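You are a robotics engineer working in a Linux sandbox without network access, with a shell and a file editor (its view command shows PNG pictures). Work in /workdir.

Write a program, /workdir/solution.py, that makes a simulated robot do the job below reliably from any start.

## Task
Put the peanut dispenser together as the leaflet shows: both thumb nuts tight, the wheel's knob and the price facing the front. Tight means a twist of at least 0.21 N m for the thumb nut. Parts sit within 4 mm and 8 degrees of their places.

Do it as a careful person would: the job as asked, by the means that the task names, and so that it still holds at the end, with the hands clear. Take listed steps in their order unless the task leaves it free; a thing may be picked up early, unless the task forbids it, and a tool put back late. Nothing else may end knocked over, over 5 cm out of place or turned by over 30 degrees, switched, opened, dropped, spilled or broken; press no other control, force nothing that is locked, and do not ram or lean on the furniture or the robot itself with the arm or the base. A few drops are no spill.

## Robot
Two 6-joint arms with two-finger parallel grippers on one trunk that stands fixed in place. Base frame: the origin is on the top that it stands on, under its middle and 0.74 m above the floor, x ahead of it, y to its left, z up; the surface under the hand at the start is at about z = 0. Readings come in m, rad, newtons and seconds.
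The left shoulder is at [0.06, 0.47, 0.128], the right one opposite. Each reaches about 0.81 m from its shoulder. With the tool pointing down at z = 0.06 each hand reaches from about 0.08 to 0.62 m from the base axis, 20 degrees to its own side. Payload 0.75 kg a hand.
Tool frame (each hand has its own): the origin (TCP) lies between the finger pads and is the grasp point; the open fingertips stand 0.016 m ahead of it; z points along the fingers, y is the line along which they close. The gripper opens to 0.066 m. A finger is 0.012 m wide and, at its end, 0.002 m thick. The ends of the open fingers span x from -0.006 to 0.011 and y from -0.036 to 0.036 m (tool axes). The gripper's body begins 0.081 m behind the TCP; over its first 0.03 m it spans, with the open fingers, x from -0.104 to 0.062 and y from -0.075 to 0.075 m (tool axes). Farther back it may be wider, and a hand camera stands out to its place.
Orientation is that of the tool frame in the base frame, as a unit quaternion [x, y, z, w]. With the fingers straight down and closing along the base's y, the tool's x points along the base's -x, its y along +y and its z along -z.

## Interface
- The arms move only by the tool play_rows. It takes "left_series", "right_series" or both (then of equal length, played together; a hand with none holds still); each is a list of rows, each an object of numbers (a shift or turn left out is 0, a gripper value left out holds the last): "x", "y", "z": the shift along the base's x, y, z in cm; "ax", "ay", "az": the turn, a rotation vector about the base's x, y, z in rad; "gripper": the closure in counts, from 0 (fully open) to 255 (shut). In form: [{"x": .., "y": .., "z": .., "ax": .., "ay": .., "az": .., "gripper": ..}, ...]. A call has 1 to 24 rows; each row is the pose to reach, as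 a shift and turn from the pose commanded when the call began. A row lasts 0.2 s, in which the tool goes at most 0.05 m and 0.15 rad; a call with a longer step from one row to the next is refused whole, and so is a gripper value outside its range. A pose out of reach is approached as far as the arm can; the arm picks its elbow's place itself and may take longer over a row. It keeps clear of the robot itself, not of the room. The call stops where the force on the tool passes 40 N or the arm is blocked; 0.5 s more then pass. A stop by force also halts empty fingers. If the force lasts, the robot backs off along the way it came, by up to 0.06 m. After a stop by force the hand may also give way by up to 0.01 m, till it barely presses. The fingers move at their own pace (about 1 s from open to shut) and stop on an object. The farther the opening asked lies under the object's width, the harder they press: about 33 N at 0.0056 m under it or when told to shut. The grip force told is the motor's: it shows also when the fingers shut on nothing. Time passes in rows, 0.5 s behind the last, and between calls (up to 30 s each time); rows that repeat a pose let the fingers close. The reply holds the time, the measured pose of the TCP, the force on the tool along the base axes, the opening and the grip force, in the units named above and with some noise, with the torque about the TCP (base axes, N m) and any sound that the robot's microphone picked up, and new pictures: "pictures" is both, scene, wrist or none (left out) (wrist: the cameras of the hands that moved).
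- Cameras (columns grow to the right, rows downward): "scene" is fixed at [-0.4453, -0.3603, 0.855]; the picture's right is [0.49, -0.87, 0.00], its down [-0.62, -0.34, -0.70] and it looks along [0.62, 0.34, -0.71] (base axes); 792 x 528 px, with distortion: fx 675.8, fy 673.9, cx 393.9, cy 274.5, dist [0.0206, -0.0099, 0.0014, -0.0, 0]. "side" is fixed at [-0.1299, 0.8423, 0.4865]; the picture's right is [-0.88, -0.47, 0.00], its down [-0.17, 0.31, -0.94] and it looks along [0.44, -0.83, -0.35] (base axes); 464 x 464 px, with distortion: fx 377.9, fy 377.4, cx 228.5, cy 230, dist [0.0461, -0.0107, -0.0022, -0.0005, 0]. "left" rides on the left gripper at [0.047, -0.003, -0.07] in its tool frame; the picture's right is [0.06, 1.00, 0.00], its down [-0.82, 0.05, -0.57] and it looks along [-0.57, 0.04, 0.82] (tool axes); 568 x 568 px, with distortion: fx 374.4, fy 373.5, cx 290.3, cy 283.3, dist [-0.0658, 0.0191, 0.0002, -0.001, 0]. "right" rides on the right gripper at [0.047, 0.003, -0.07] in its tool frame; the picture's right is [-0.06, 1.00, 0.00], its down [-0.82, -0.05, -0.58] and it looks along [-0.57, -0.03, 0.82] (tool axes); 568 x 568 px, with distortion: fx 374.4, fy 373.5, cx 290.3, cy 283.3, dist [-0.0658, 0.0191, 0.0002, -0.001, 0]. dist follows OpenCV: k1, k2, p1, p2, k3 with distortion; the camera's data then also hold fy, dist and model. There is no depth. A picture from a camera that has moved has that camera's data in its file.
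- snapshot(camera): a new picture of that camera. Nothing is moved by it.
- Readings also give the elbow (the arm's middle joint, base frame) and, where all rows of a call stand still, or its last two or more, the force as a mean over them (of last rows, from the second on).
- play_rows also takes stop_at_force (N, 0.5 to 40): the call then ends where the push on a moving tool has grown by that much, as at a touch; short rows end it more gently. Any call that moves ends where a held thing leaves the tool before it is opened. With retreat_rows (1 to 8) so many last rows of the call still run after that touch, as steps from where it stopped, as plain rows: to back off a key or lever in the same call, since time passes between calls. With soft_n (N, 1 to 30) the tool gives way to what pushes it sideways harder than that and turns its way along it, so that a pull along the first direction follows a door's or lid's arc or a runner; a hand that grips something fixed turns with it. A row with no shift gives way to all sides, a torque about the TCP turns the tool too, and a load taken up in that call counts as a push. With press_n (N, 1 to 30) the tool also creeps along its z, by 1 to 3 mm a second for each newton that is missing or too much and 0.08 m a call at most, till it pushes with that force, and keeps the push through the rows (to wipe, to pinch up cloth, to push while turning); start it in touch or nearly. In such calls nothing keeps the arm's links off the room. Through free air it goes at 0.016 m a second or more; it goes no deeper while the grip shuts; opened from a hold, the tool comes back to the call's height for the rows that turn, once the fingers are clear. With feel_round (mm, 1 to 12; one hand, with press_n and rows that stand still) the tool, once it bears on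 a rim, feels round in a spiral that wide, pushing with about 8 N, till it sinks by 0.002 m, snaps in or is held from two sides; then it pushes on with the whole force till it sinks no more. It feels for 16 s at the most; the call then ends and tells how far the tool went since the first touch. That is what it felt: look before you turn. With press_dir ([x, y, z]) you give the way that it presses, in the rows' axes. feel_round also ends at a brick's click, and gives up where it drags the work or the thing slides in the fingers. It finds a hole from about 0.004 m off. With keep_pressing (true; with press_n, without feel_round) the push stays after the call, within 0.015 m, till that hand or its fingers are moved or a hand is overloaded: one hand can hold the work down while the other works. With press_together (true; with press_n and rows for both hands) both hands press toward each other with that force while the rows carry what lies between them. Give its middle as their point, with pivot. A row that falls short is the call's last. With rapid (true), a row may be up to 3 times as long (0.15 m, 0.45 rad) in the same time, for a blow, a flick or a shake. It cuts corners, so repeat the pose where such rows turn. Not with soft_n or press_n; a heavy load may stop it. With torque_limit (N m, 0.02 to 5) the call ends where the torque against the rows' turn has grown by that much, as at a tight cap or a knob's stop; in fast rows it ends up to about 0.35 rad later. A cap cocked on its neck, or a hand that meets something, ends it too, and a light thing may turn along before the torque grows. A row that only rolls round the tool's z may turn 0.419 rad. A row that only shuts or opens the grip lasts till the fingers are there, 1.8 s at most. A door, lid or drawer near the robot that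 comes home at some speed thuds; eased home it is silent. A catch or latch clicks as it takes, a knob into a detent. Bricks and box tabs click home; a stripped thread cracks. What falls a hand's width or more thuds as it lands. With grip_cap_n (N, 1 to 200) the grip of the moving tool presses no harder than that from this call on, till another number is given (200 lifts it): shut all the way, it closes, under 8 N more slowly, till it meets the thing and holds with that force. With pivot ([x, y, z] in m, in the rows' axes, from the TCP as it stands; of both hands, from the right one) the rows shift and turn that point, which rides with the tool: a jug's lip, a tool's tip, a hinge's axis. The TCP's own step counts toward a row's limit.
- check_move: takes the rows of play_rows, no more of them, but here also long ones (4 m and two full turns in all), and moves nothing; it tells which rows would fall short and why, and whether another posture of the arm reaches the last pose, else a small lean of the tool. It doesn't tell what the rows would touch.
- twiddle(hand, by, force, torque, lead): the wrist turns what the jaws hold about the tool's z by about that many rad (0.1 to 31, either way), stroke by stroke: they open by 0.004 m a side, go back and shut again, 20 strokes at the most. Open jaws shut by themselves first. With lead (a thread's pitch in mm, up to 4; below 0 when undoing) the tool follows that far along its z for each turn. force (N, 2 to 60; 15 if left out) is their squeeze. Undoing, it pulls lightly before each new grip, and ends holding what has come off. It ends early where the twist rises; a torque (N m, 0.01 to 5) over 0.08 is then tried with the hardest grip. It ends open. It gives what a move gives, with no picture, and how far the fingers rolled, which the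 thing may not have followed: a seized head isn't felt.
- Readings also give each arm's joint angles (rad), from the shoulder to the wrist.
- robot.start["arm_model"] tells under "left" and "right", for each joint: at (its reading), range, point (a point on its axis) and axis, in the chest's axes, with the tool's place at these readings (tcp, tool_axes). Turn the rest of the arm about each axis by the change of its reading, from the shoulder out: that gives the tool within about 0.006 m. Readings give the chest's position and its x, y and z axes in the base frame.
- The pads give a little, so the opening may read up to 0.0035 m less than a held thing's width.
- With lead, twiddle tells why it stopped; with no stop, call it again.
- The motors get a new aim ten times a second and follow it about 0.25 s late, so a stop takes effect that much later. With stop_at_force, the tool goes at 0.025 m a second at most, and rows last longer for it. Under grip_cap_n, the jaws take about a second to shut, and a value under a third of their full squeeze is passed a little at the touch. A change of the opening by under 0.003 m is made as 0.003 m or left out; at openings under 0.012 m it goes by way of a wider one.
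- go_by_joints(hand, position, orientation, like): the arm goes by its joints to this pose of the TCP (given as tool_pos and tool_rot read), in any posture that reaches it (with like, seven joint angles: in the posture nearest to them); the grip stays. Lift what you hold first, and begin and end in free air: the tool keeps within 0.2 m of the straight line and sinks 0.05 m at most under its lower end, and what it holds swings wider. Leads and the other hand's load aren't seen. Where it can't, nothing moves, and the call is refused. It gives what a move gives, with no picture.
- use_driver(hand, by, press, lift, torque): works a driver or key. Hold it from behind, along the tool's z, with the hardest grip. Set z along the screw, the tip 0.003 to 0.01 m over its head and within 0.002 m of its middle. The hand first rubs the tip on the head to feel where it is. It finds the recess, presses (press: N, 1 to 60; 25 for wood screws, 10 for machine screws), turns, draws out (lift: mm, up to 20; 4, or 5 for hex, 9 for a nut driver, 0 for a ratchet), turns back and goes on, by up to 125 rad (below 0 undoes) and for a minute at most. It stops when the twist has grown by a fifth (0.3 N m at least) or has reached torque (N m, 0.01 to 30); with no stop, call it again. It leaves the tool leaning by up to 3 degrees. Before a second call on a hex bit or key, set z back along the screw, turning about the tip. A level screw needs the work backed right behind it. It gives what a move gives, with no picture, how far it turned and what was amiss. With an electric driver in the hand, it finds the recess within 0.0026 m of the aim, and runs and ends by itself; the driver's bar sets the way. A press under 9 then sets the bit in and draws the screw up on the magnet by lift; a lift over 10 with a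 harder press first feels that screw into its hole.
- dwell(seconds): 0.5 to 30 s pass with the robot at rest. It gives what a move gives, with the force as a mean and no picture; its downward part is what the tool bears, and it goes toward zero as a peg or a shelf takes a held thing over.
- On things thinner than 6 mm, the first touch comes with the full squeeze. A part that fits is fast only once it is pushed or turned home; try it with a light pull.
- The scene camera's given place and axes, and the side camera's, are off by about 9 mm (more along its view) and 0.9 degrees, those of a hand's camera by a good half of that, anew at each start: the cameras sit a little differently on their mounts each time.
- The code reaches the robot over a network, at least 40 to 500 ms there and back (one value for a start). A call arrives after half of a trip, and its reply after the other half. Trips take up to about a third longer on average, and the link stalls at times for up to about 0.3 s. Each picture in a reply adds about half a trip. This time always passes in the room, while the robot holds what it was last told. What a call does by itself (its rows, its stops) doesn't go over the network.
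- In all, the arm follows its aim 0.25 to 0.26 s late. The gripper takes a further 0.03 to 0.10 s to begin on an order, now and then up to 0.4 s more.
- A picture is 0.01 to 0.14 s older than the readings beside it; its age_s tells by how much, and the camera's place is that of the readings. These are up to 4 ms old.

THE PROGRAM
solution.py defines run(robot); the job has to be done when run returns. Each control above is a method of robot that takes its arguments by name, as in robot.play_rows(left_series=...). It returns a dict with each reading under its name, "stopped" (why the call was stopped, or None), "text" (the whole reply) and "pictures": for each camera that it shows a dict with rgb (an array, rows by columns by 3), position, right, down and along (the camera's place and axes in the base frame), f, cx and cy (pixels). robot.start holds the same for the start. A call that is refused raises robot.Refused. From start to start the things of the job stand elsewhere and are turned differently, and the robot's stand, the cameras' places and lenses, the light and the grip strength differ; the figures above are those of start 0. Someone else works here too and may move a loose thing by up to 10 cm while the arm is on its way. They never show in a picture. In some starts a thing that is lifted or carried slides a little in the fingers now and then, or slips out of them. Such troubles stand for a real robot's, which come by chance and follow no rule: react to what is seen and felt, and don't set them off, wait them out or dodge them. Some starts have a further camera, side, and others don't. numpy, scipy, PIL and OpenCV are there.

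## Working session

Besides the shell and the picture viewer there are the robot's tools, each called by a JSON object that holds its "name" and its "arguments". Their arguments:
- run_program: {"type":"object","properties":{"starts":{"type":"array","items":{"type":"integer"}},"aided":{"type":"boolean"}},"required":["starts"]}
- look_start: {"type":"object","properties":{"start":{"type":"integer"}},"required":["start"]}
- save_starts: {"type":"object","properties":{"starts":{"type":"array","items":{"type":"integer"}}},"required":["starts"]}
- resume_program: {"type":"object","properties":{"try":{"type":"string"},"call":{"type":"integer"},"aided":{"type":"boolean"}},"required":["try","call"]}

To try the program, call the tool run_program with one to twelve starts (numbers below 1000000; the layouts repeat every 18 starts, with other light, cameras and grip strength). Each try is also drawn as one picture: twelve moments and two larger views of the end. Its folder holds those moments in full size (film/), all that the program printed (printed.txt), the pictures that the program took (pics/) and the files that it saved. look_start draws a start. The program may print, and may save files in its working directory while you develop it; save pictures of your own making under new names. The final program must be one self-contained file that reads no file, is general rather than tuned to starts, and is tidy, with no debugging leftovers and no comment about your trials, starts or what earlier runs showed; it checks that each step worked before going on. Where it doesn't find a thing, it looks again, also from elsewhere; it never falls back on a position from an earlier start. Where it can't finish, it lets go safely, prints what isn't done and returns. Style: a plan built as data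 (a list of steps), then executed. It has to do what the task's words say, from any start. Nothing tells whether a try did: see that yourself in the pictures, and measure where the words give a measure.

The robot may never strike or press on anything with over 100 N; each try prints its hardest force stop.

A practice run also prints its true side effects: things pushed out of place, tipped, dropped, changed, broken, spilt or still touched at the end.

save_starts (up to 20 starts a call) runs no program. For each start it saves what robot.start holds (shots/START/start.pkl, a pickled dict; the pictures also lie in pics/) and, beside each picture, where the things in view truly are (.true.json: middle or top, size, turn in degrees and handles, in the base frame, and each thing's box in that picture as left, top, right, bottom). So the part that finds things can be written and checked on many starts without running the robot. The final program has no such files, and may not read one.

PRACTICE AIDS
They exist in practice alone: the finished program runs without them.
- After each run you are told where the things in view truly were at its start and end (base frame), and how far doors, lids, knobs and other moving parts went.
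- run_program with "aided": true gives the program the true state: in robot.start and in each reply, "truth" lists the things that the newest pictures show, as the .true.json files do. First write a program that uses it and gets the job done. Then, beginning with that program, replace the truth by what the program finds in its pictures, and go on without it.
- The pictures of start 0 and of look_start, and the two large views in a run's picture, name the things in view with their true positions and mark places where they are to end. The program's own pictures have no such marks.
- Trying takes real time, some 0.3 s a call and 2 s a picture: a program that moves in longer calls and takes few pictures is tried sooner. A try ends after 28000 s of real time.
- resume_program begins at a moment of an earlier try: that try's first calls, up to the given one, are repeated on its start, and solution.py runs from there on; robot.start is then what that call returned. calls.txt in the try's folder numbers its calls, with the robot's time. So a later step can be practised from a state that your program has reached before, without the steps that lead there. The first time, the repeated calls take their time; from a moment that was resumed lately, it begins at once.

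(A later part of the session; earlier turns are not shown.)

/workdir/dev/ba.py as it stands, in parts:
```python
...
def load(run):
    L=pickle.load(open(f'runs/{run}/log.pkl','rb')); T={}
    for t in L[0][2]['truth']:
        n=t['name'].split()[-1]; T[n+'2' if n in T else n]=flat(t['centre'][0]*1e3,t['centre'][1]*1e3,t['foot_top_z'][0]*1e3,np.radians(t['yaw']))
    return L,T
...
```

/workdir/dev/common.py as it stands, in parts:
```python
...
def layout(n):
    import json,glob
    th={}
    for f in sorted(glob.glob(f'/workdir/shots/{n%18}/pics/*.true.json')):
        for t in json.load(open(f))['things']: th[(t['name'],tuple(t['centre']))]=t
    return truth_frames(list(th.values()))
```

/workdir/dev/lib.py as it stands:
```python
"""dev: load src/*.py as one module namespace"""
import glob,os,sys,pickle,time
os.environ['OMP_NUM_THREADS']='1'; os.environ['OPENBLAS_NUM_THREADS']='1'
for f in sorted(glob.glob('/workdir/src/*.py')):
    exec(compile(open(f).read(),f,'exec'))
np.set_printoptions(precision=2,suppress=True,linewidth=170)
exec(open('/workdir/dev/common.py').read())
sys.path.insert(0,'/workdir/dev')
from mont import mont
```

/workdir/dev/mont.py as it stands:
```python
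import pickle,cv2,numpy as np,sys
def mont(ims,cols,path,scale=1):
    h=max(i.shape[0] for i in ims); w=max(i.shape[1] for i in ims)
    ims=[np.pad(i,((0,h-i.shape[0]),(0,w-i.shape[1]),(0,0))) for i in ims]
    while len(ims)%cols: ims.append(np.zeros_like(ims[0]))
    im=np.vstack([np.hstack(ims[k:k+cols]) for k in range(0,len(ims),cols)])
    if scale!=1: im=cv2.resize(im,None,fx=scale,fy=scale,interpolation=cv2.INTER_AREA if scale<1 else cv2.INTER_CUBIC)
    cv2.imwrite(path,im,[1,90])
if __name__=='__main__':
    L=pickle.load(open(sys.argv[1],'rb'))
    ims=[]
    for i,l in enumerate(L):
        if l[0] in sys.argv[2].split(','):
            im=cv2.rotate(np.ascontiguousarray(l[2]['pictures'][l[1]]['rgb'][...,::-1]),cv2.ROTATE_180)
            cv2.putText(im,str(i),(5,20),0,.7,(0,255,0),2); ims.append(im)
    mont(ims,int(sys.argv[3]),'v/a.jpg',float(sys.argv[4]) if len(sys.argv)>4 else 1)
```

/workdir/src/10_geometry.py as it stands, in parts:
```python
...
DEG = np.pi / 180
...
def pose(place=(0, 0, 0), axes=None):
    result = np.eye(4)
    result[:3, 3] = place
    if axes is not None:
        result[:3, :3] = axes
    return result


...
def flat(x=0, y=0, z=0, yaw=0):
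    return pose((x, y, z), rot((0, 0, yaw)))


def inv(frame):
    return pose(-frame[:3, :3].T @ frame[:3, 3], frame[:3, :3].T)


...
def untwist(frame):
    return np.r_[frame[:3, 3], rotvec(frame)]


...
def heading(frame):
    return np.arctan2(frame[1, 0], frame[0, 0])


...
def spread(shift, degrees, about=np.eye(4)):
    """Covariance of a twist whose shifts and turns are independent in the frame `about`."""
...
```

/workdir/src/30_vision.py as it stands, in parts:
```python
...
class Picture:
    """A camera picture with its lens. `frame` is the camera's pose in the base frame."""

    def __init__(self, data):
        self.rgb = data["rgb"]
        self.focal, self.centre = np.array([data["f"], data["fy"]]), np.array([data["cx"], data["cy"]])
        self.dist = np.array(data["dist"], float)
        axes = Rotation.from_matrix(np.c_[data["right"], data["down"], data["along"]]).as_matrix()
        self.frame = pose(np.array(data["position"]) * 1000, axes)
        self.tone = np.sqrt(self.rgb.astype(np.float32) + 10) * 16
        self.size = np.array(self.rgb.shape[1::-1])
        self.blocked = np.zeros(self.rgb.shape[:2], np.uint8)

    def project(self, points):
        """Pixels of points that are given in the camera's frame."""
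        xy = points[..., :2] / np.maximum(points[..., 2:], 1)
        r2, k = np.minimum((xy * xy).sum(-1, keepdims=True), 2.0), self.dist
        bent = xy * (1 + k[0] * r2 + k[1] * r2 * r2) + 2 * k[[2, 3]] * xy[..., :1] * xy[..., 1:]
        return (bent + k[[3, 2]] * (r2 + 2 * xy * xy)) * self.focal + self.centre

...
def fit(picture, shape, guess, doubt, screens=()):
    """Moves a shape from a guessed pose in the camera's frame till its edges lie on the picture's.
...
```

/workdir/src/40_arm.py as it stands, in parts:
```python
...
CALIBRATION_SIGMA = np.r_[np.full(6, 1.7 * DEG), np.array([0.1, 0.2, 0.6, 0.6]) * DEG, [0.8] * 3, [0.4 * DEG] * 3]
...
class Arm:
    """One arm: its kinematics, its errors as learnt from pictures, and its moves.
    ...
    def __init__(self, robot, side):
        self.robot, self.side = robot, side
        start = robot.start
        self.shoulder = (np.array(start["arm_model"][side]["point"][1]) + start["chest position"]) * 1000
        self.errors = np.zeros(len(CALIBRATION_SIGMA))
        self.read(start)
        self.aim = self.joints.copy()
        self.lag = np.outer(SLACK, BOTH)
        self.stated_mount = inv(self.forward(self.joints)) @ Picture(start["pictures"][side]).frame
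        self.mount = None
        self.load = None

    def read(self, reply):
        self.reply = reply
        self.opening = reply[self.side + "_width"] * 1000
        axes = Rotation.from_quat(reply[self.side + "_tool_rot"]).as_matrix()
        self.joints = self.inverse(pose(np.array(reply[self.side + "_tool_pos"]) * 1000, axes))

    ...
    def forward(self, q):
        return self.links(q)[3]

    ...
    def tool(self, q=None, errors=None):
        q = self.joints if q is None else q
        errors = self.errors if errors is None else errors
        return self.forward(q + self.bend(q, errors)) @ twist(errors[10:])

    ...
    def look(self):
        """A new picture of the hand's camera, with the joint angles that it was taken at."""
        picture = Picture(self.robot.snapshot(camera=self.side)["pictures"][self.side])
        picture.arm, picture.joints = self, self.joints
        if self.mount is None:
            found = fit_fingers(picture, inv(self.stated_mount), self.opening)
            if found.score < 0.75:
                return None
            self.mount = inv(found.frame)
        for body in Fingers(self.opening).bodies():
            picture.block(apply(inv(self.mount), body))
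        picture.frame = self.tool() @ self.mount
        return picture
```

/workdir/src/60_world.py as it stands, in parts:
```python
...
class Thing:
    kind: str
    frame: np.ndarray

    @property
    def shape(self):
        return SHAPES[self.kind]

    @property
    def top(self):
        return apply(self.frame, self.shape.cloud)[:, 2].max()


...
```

```bash
cd /workdir && cat runs/006_start0/dbg.txt | cut -c1-150; cat runs/006_start3/dbg.txt | tail -3; ls runs/006_start0/pics | head -20; cat >> dev/common.py <<'E'
def load_run(d):
    """-> log with rgb restored, notes"""
    log,notes=pickle.load(open(d+'/log.pkl','rb'))
    for n,name,kw,rep in log:
        for cam,v in rep['pictures'].items():
            im=cv2.imread('%s/pics/%03d_%s.png'%(d,n,cam))
            if im is not None: v['rgb']=np.ascontiguousarray(im[...,::-1])
    return log,notes
E
cat > dev/t5.py <<'E'
exec(open('/workdir/dev/lib.py').read())
log,_=load_run(sys.argv[1])
mont([cv2.rotate(np.ascontiguousarray(v['rgb'][...,::-1]),cv2.ROTATE_180) for n,name,kw,rep in log[1:] for v in rep['pictures'].values()],5,'v/a.jpg',0.66)
E
python dev/t5.py runs/006_start7
```

```text
[1 5s] left [273.7 471.  322.8]
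[2 9s] right [ 272.  -470.1  318.2]
[5 14s] left 110 210 [-73.84 -21.68  86.77   1.34 122.04  20.7 ] [117.4 286.6 357.1] True
[8 18s] left 290 210 [-47.3   -7.18  73.25  -1.   121.53   1.  ] [240.9 269.8 356.8] True
[11 22s] left 460 210 [-32.04   9.42  54.22  -1.47 118.85   0.42] [370.  270.9 347.8] True
[14 25s] left 460 0 [-48.87  19.63  44.94  -1.46 108.4    0.22] [354.2 126.  321. ] True
[17 28s] left 290 0 [-62.97   9.84  56.88  -1.41 111.01   0.35] [235.  117.2 332.3] True
[20 31s] left 110 0 [-82.84   9.79  55.3   -1.31 117.99   0.41] [102.4 101.  340.3] True
[24 41s] right 110 0 [ 83.46   7.87  57.86   0.75 116.42  -0.38] [  99.5 -105.5  340.6] True
[26 43s] right 290 0 [ 62.94   8.18  59.45   0.84 109.89  -0.76] [ 234.2 -123.   331. ] True
[28 45s] right 460 0 [ 48.55  18.05  48.2    0.85 106.5   -0.8 ] [ 355.7 -130.9  317.3] True
[31 49s] right 460 -210 [ 32.01  10.3   55.32   0.88 116.78  -0.75] [ 378.8 -267.5  336.7] True
[34 52s] right 290 -210 [ 47.33  -6.45  73.73   0.66 119.95  -1.03] [ 246.7 -264.5  350.5] True
[37 55s] right 110 -210 [ 81.26 -21.93  87.94   2.72 120.38  18.63] [  81.7 -275.5  352.3] True
[40 59s] right 110 -420 [ -29.21  -43.04  101.32   -1.39  121.54 -135.05] [ 140.9 -519.8  346.2] True
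[43 65s] right 290 -420 [  9.58 -36.69  99.21   0.68 119.74  -2.49] [ 185.1 -446.7  343.2] True
[46 69s] right 460 -420 [  6.08  -6.54  75.15   0.74 113.99  -1.08] [ 353.9 -436.2  342.7] True
[33 38s] right 110 -420 [ -30.02  -43.11  101.59   -0.67  120.67 -135.57] [ 143.5 -520.7  345.1] True
[36 43s] right 290 -420 [ 10.54 -36.67  99.28  -0.08 119.46  -1.56] [ 186.1 -447.   342.8] True
[38 45s] right 460 -420 [  6.48  -6.59  75.07   0.01 113.92  -0.63] [ 354.1 -436.8  343.3] True
000_left.json
000_left.png
000_right.json
000_right.png
000_scene.json
000_scene.png
000_side.json
000_side.png
007_left.json
007_left.png
010_left.json
010_left.png
014_left.json
014_left.png
017_left.json
017_left.png
021_left.json
021_left.png
025_left.json
025_left.png[ WARN:0@0.503] global loadsave.cpp:275 findDecoder imread_('runs/006_start7/pics/005_left.png'): can't open/read file: check file path/integrity
[ WARN:0@0.503] global loadsave.cpp:275 findDecoder imread_('runs/006_start7/pics/008_left.png'): can't open/read file: check file path/integrity
[ WARN:0@0.503] global loadsave.cpp:275 findDecoder imread_('runs/006_start7/pics/011_left.png'): can't open/read file: check file path/integrity
[ WARN:0@0.523] global loadsave.cpp:275 findDecoder imread_('runs/006_start7/pics/020_left.png'): can't open/read file: check file path/integrity
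[ WARN:0@0.523] global loadsave.cpp:275 findDecoder imread_('runs/006_start7/pics/024_right.png'): can't open/read file: check file path/integrity
[ WARN:0@0.523] global loadsave.cpp:275 findDecoder imread_('runs/006_start7/pics/026_right.png'): can't open/read file: check file path/integrity
[ WARN:0@0.523] global loadsave.cpp:275 findDecoder imread_('runs/006_start7/pics/028_right.png'): can't open/read file: check file path/integrity
[ WARN:0@0.523] global loadsave.cpp:275 findDecoder imread_('runs/006_start7/pics/031_right.png'): can't open/read file: check file path/integrity
[ WARN:0@0.523] global loadsave.cpp:275 findDecoder imread_('runs/006_start7/pics/034_right.png'): can't open/read file: check file path/integrity
[ WARN:0@0.523] global loadsave.cpp:275 findDecoder imread_('runs/006_start7/pics/037_right.png'): can't open/read file: check file path/integrity
[ WARN:0@0.523] global loadsave.cpp:275 findDecoder imread_('runs/006_start7/pics/040_right.png'): can't open/read file: check file path/integrity
[ WARN:0@0.523] global loadsave.cpp:275 findDecoder imread_('runs/006_start7/pics/043_right.png'): can't open/read file: check file path/integrity
Traceback (most recent call last):
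  File "/workdir/dev/t5.py", line 3, in <module>
    mont([cv2.rotate(np.ascontiguousarray(v['rgb'][...,::-1]),cv2.ROTATE_180) for n,name,kw,rep in log[1:] for v in rep['pictures'].values()],5,'v/a.jpg',0.66)
                                          ~^^^^^^^
KeyError: 'rgb'
```

View /workdir/v/a.jpg

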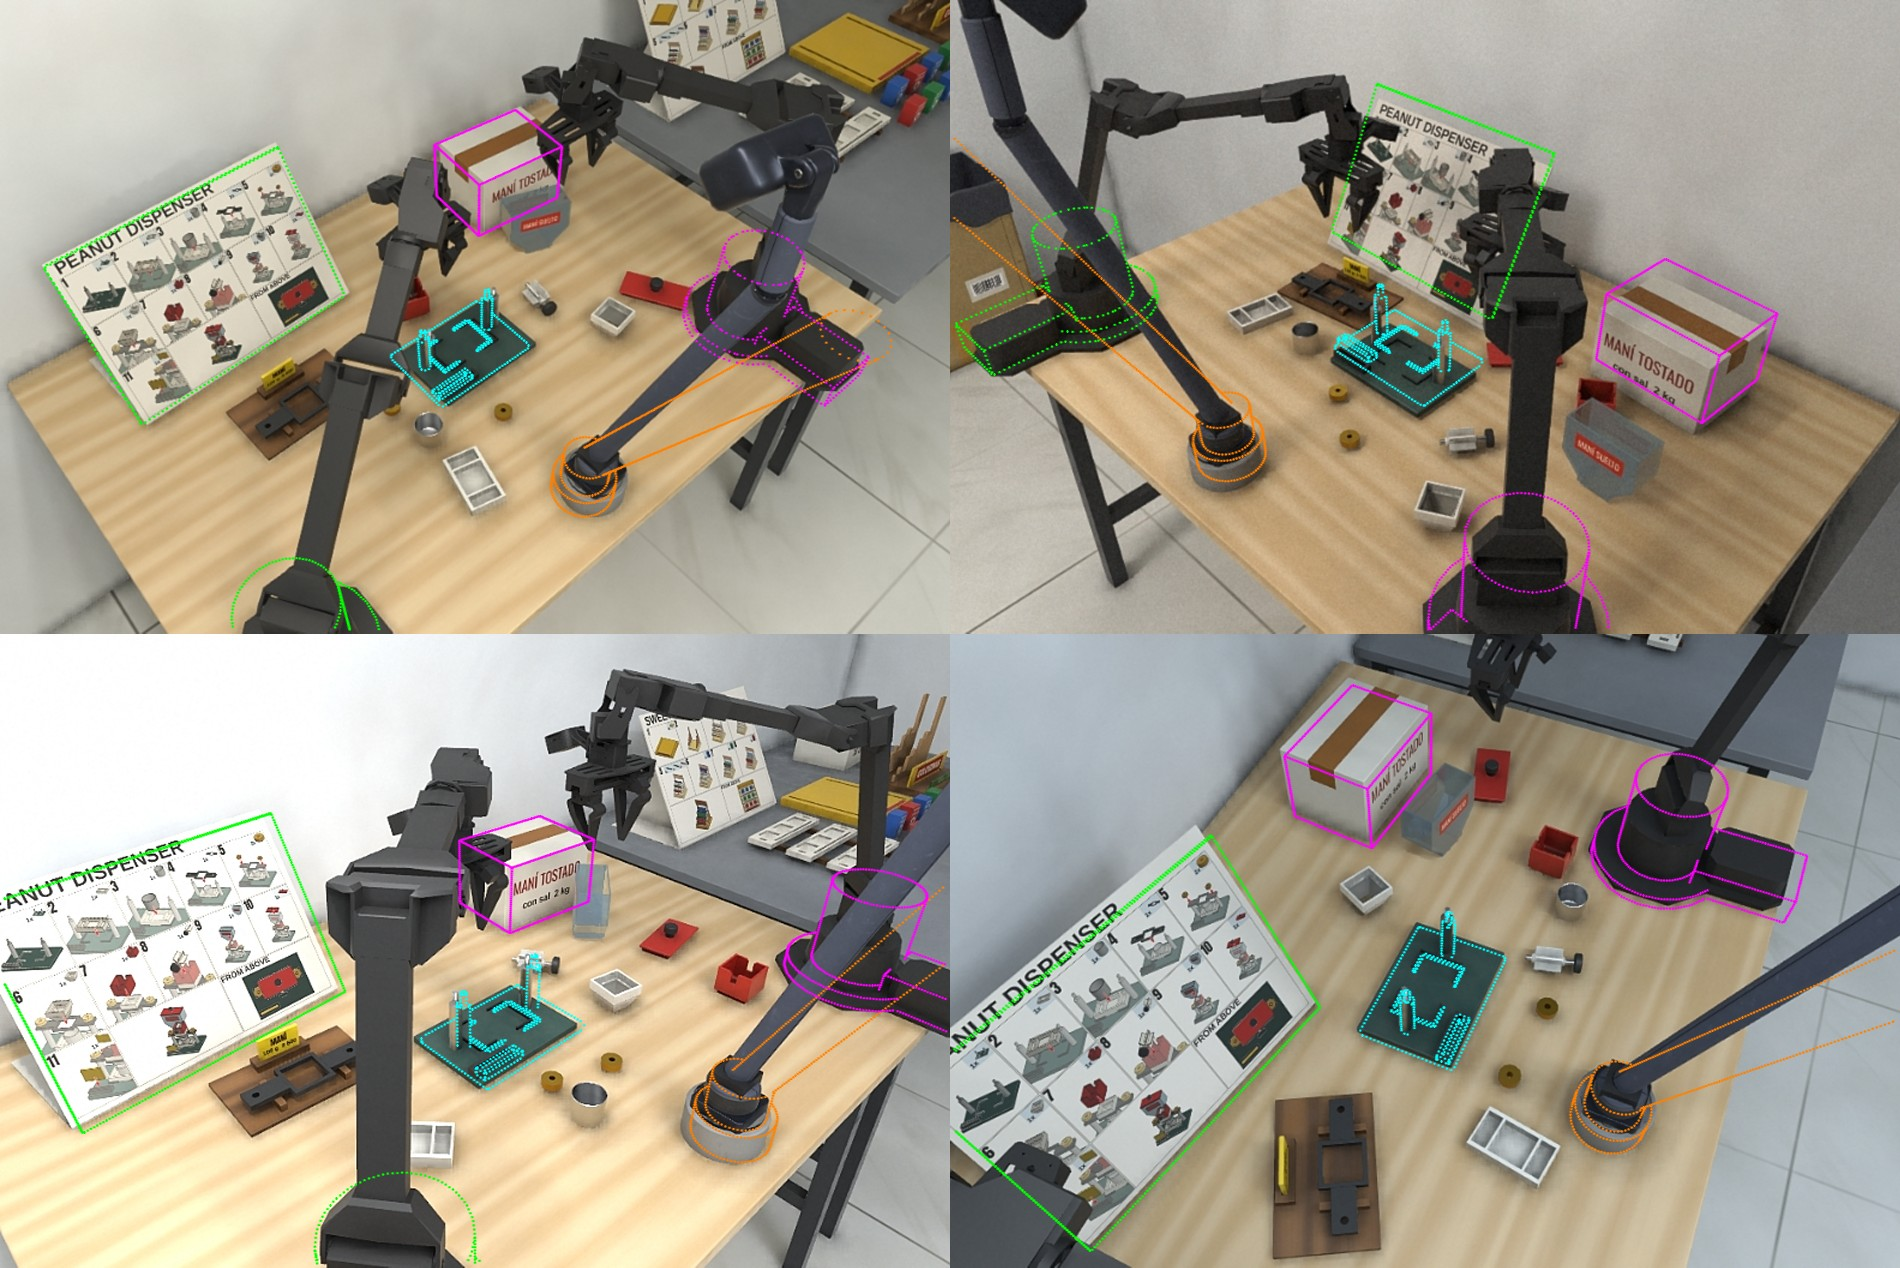

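```bash
cd /workdir && python - <<'E'
s=open('dev/common.py').read()
s=s[:s.index('def load_run')]+'''def load_run(d):
    """-> log with rgb restored, notes"""
    import glob,os
    log,notes=pickle.load(open(d+'/log.pkl','rb'))
    files={c:sorted(glob.glob(d+'/pics/*_%s.png'%c),key=lambda f:int(os.path.basename(f).split('_')[0])) for c in('left','right','scene','side')}
    for n,name,kw,rep in log[::-1]:
        for cam,v in rep['pictures'].items():
            if files[cam]: v['rgb']=np.ascontiguousarray(cv2.imread(files[cam].pop())[...,::-1]); v['call']=n
    return log,notes
'''
open('dev/common.py','w').write(s)
E
rm v/a.jpg; python dev/t5.py runs/006_start7; ls runs/006_start7/pics/*.png | wc -l
```

```text
19
```

View /workdir/v/a.jpg

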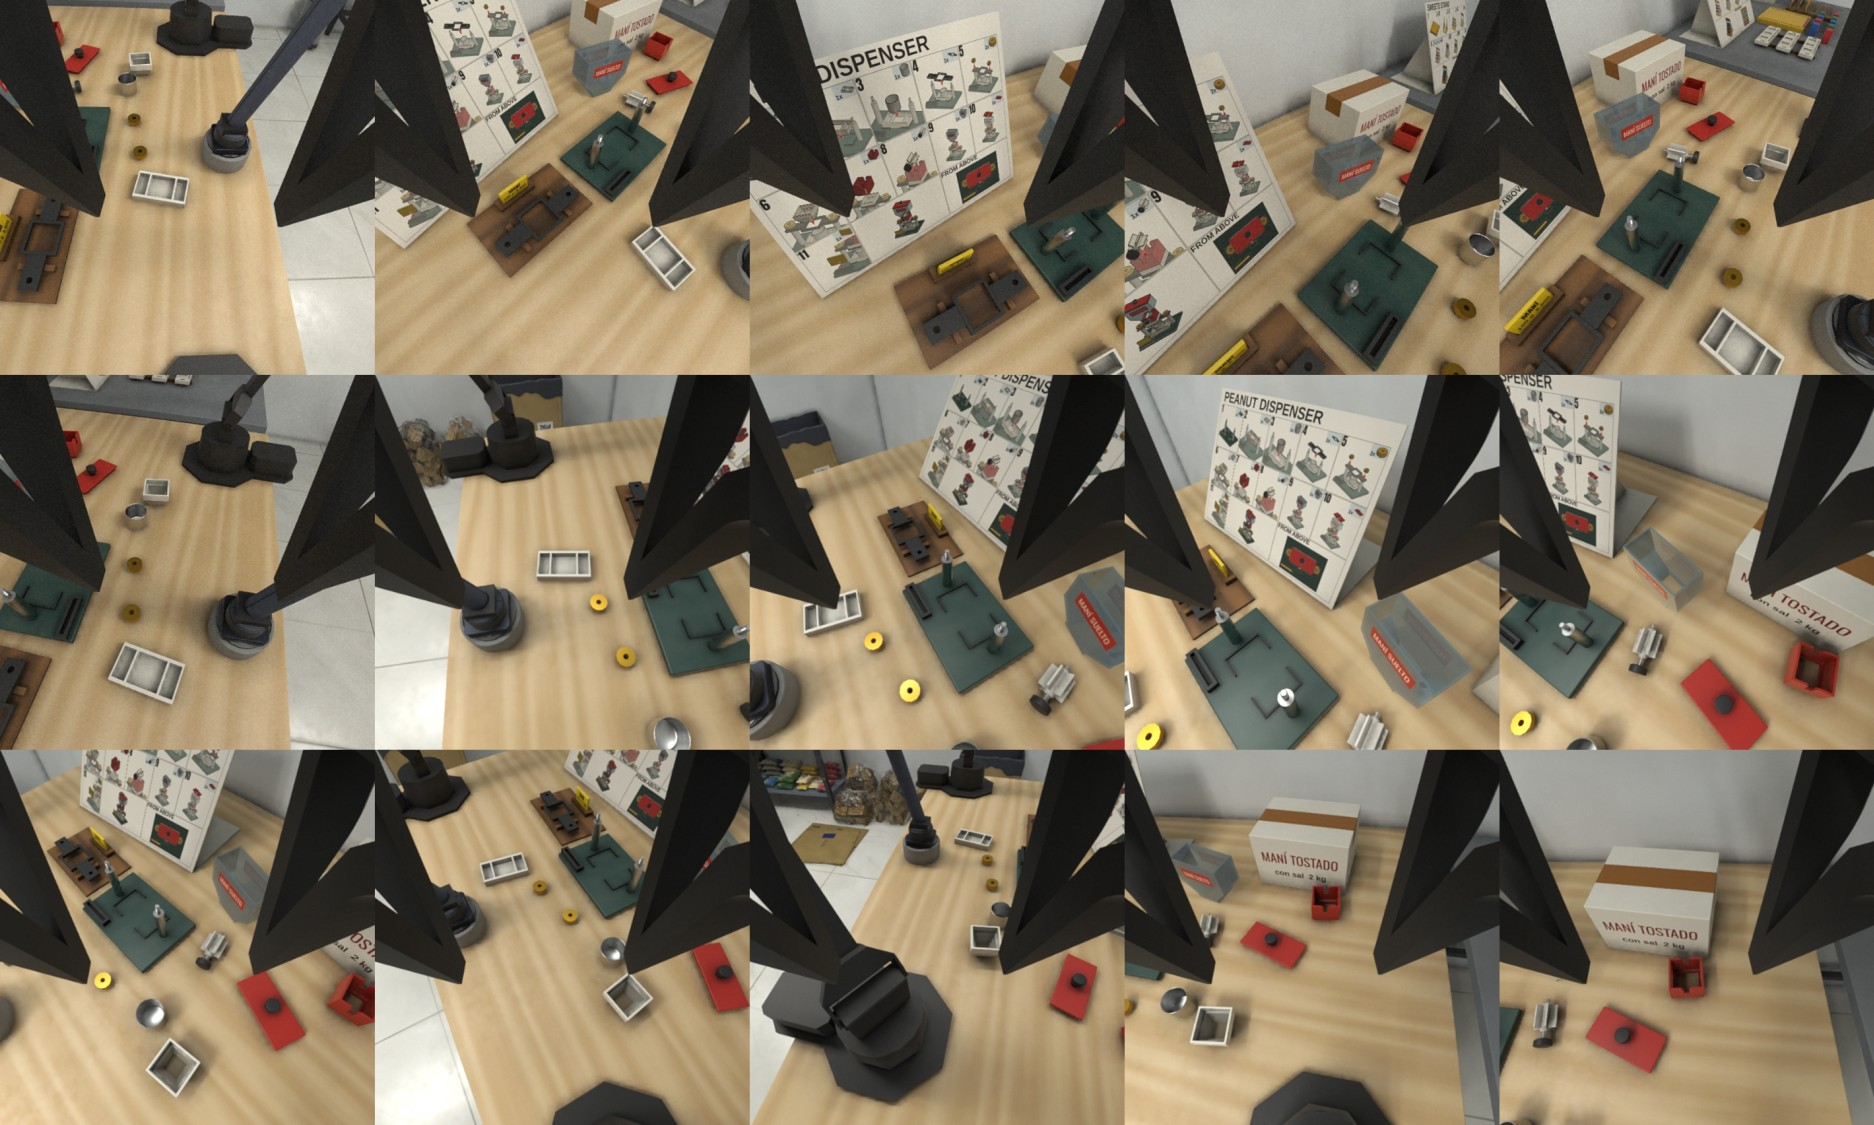

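```bash
cd /workdir && cat > src/70_calibration.py <<'E'
# ---------------------------------------------------------------- calibration

class Calibration:
    """Learns the errors of both arms, and the place of the foot, from all the looks at the foot."""

    def __init__(self, arms, foot):
        self.arms, self.foot, self.views = arms, foot, []
        self.sigma = np.r_[CALIBRATION_SIGMA, CALIBRATION_SIGMA, 60, 60, 0.3]
        self.first = np.r_[arms[0].errors, arms[1].errors, foot.frame[:2, 3], heading(foot.frame)]
        self.state = np.zeros(len(self.sigma))
        self.doubt = np.eye(len(self.sigma))

    def unpack(self, state):
        values = self.first + state * self.sigma
        return dict(zip(self.arms, values[:-3].reshape(2, -1))), flat(values[-3], values[-2], 0, values[-1])

    def expect(self, picture, state):
        """The foot's pose in the picture's camera frame."""
        errors, foot = self.unpack(state)
        return inv(picture.arm.tool(picture.joints, errors[picture.arm]) @ picture.arm.mount) @ foot

    def slopes(self, picture):
        back = inv(self.expect(picture, self.state))
        units = np.eye(len(self.state)) * 0.01
        return np.array([untwist(back @ self.expect(picture, self.state + unit)) for unit in units]).T / 0.01

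    def add(self, picture, guess=None):
        """Fits the foot in the picture and learns from it. Tells whether it was seen well."""
        slopes = self.slopes(picture)
        if guess is None:
            guess, doubt = self.expect(picture, self.state), slopes @ self.doubt @ slopes.T * 2 + spread(1, 0.3)
        else:
            doubt = spread(4, 1.5)
        found = fit(picture, self.foot.shape, guess, doubt)
        dbg("foot view", picture.arm.side, found.score, found.count, mmdeg(inv(guess) @ found.frame))  #dev
        if found.score < 0.5 or found.count < 300:
            return False
        self.views.append((picture, found.frame, np.linalg.inv(found.doubt + spread(0.3, 0.12)), slopes))
        for _ in range(4):
            certainty, drive = np.eye(len(self.state)), -self.state
            for view, seen, weight, slopes in self.views:
                miss = untwist(inv(self.expect(view, self.state)) @ seen)
                weight = weight / np.sqrt(1 + miss @ weight @ miss / 20)
                certainty, drive = certainty + slopes.T @ weight @ slopes, drive + slopes.T @ weight @ miss
            self.doubt = np.linalg.inv(certainty)
            self.state = self.state + self.doubt @ drive
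        errors, self.foot.frame = self.unpack(self.state)
        for arm in self.arms:
            arm.errors = errors[arm]
        return True


E
python - <<'E'
s=open('src/40_arm.py').read()
s=s.replace('''        picture = Picture(self.robot.snapshot(camera=self.side)["pictures"][self.side])
        picture.arm, picture.joints = self, self.joints
''','''        picture = Picture(self.robot.snapshot(camera=self.side)["pictures"][self.side], self)
''').replace('''        picture.frame = self.tool() @ self.mount
''','').replace('''inv(self.forward(self.joints)) @ Picture(start["pictures"][side]).frame''','''inv(self.forward(self.joints)) @ Picture(start["pictures"][side], self).stated''')
open('src/40_arm.py','w').write(s)
s=open('src/30_vision.py').read()
s=s.replace('''    """A camera picture with its lens. `frame` is the camera's pose in the base frame."""

    def __init__(self, data):
        self.rgb = data["rgb"]
''','''    """A picture of a hand camera, with its lens and the joint angles that it was taken at."""

    def __init__(self, data, arm):
        self.rgb, self.arm, self.joints = data["rgb"], arm, arm.joints
        self.call = data.get("call")  #dev
''').replace('''        self.frame = pose(np.array(data["position"]) * 1000, axes)
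''','''        self.stated = pose(np.array(data["position"]) * 1000, axes)
''').replace('''    def project(self, points):''','''    @property
    def frame(self):
        """The camera's pose in the base frame, by the arm's present calibration."""
        return self.arm.tool(self.joints) @ self.arm.mount

    def project(self, points):''')
open('src/30_vision.py','w').write(s)
E
cat >> dev/common.py <<'E'
def replay(d):
    """-> arms, pictures (uncalibrated), truth frames"""
    log,notes=load_run(d)
    class R: pass
    robot=R(); robot.start=log[0][3]; arms=[Arm(robot,s) for s in('left','right')]; pics=[]
    for n,name,kw,rep in log[1:]:
        if name=='snapshot':
            robot.snapshot=lambda camera:rep; a=arms[kw['camera']=='right']; p=a.look()
            if p: pics.append(p)
        elif 'left_width' in rep:
            for a in arms:
                if a.side+'_series' in kw or kw.get('hand')==a.side: a.read(rep)
    n=int(d.rstrip('/').split('start')[-1]); TR=layout(n); TR.setdefault('foot',flat(280,-80,0,-np.pi/2))
    return arms,pics,TR
E
cat >> dev/lib.py <<'E'
def dbg(*a): print(*[('%.2f'%x if isinstance(x,float) else x) for x in a])
def mmdeg(T): return untwist(T)/[1,1,1,DEG,DEG,DEG]
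E
cat > dev/t6.py <<'E'
exec(open('/workdir/dev/lib.py').read())
# colour statistics by blob, normalised by the table
ims=[]
for n in (0,1,3,5,7,9):
    arms,pics,TR=replay('runs/006_start%d'%n)
    for a in arms:
        ps=[p for p in pics if p.arm is a]; out=[]
        for p in ps:
            px=p.rgb[p.blocked==0].astype(float)+4; lg=np.log(px); ab=np.c_[lg[:,0]-lg[:,1],lg[:,2]-lg[:,1],lg[:,1]]
            m=(ab[:,0]-ab[:,1]>0.25)&(ab[:,0]-ab[:,1]<0.8)&(ab[:,2]>4.5); out.append(np.r_[np.median(ab[m],0),m.mean()])
        print(n,a.side,np.mean(out,0),np.std(out,0))
    ims+=[cv2.rotate(np.ascontiguousarray(pics[i].rgb[...,::-1]),cv2.ROTATE_180) for i in (4,12)][:1]+[cv2.rotate(np.ascontiguousarray(pics[10].rgb[...,::-1]),cv2.ROTATE_180)]
mont(ims,4,'v/a.jpg',0.8)
E
rm v/a.jpg; python dev/t6.py
```

```text
0 left [ 0.13 -0.24  5.21  0.47] [0.   0.01 0.07 0.14]
0 right [ 0.13 -0.24  5.1   0.52] [0.   0.01 0.07 0.07]
1 left [ 0.14 -0.28  5.24  0.55] [0.01 0.01 0.06 0.09]
1 right [ 0.15 -0.27  5.18  0.54] [0.01 0.01 0.08 0.08]
3 left [ 0.09 -0.22  5.03  0.43] [0.   0.   0.04 0.07]
3 right [ 0.18 -0.25  5.01  0.52] [0.   0.01 0.07 0.08]
5 left [ 0.16 -0.28  5.12  0.52] [0.   0.01 0.1  0.13]
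5 right [ 0.17 -0.29  5.15  0.55] [0.   0.01 0.08 0.09]
7 left [ 0.15 -0.29  5.04  0.48] [0.   0.01 0.08 0.11]
7 right [ 0.14 -0.28  5.08  0.53] [0.   0.   0.04 0.08]
9 left [ 0.17 -0.3   5.14  0.58] [0.   0.01 0.06 0.09]
9 right [ 0.12 -0.25  5.11  0.55] [0.   0.01 0.06 0.09]
```

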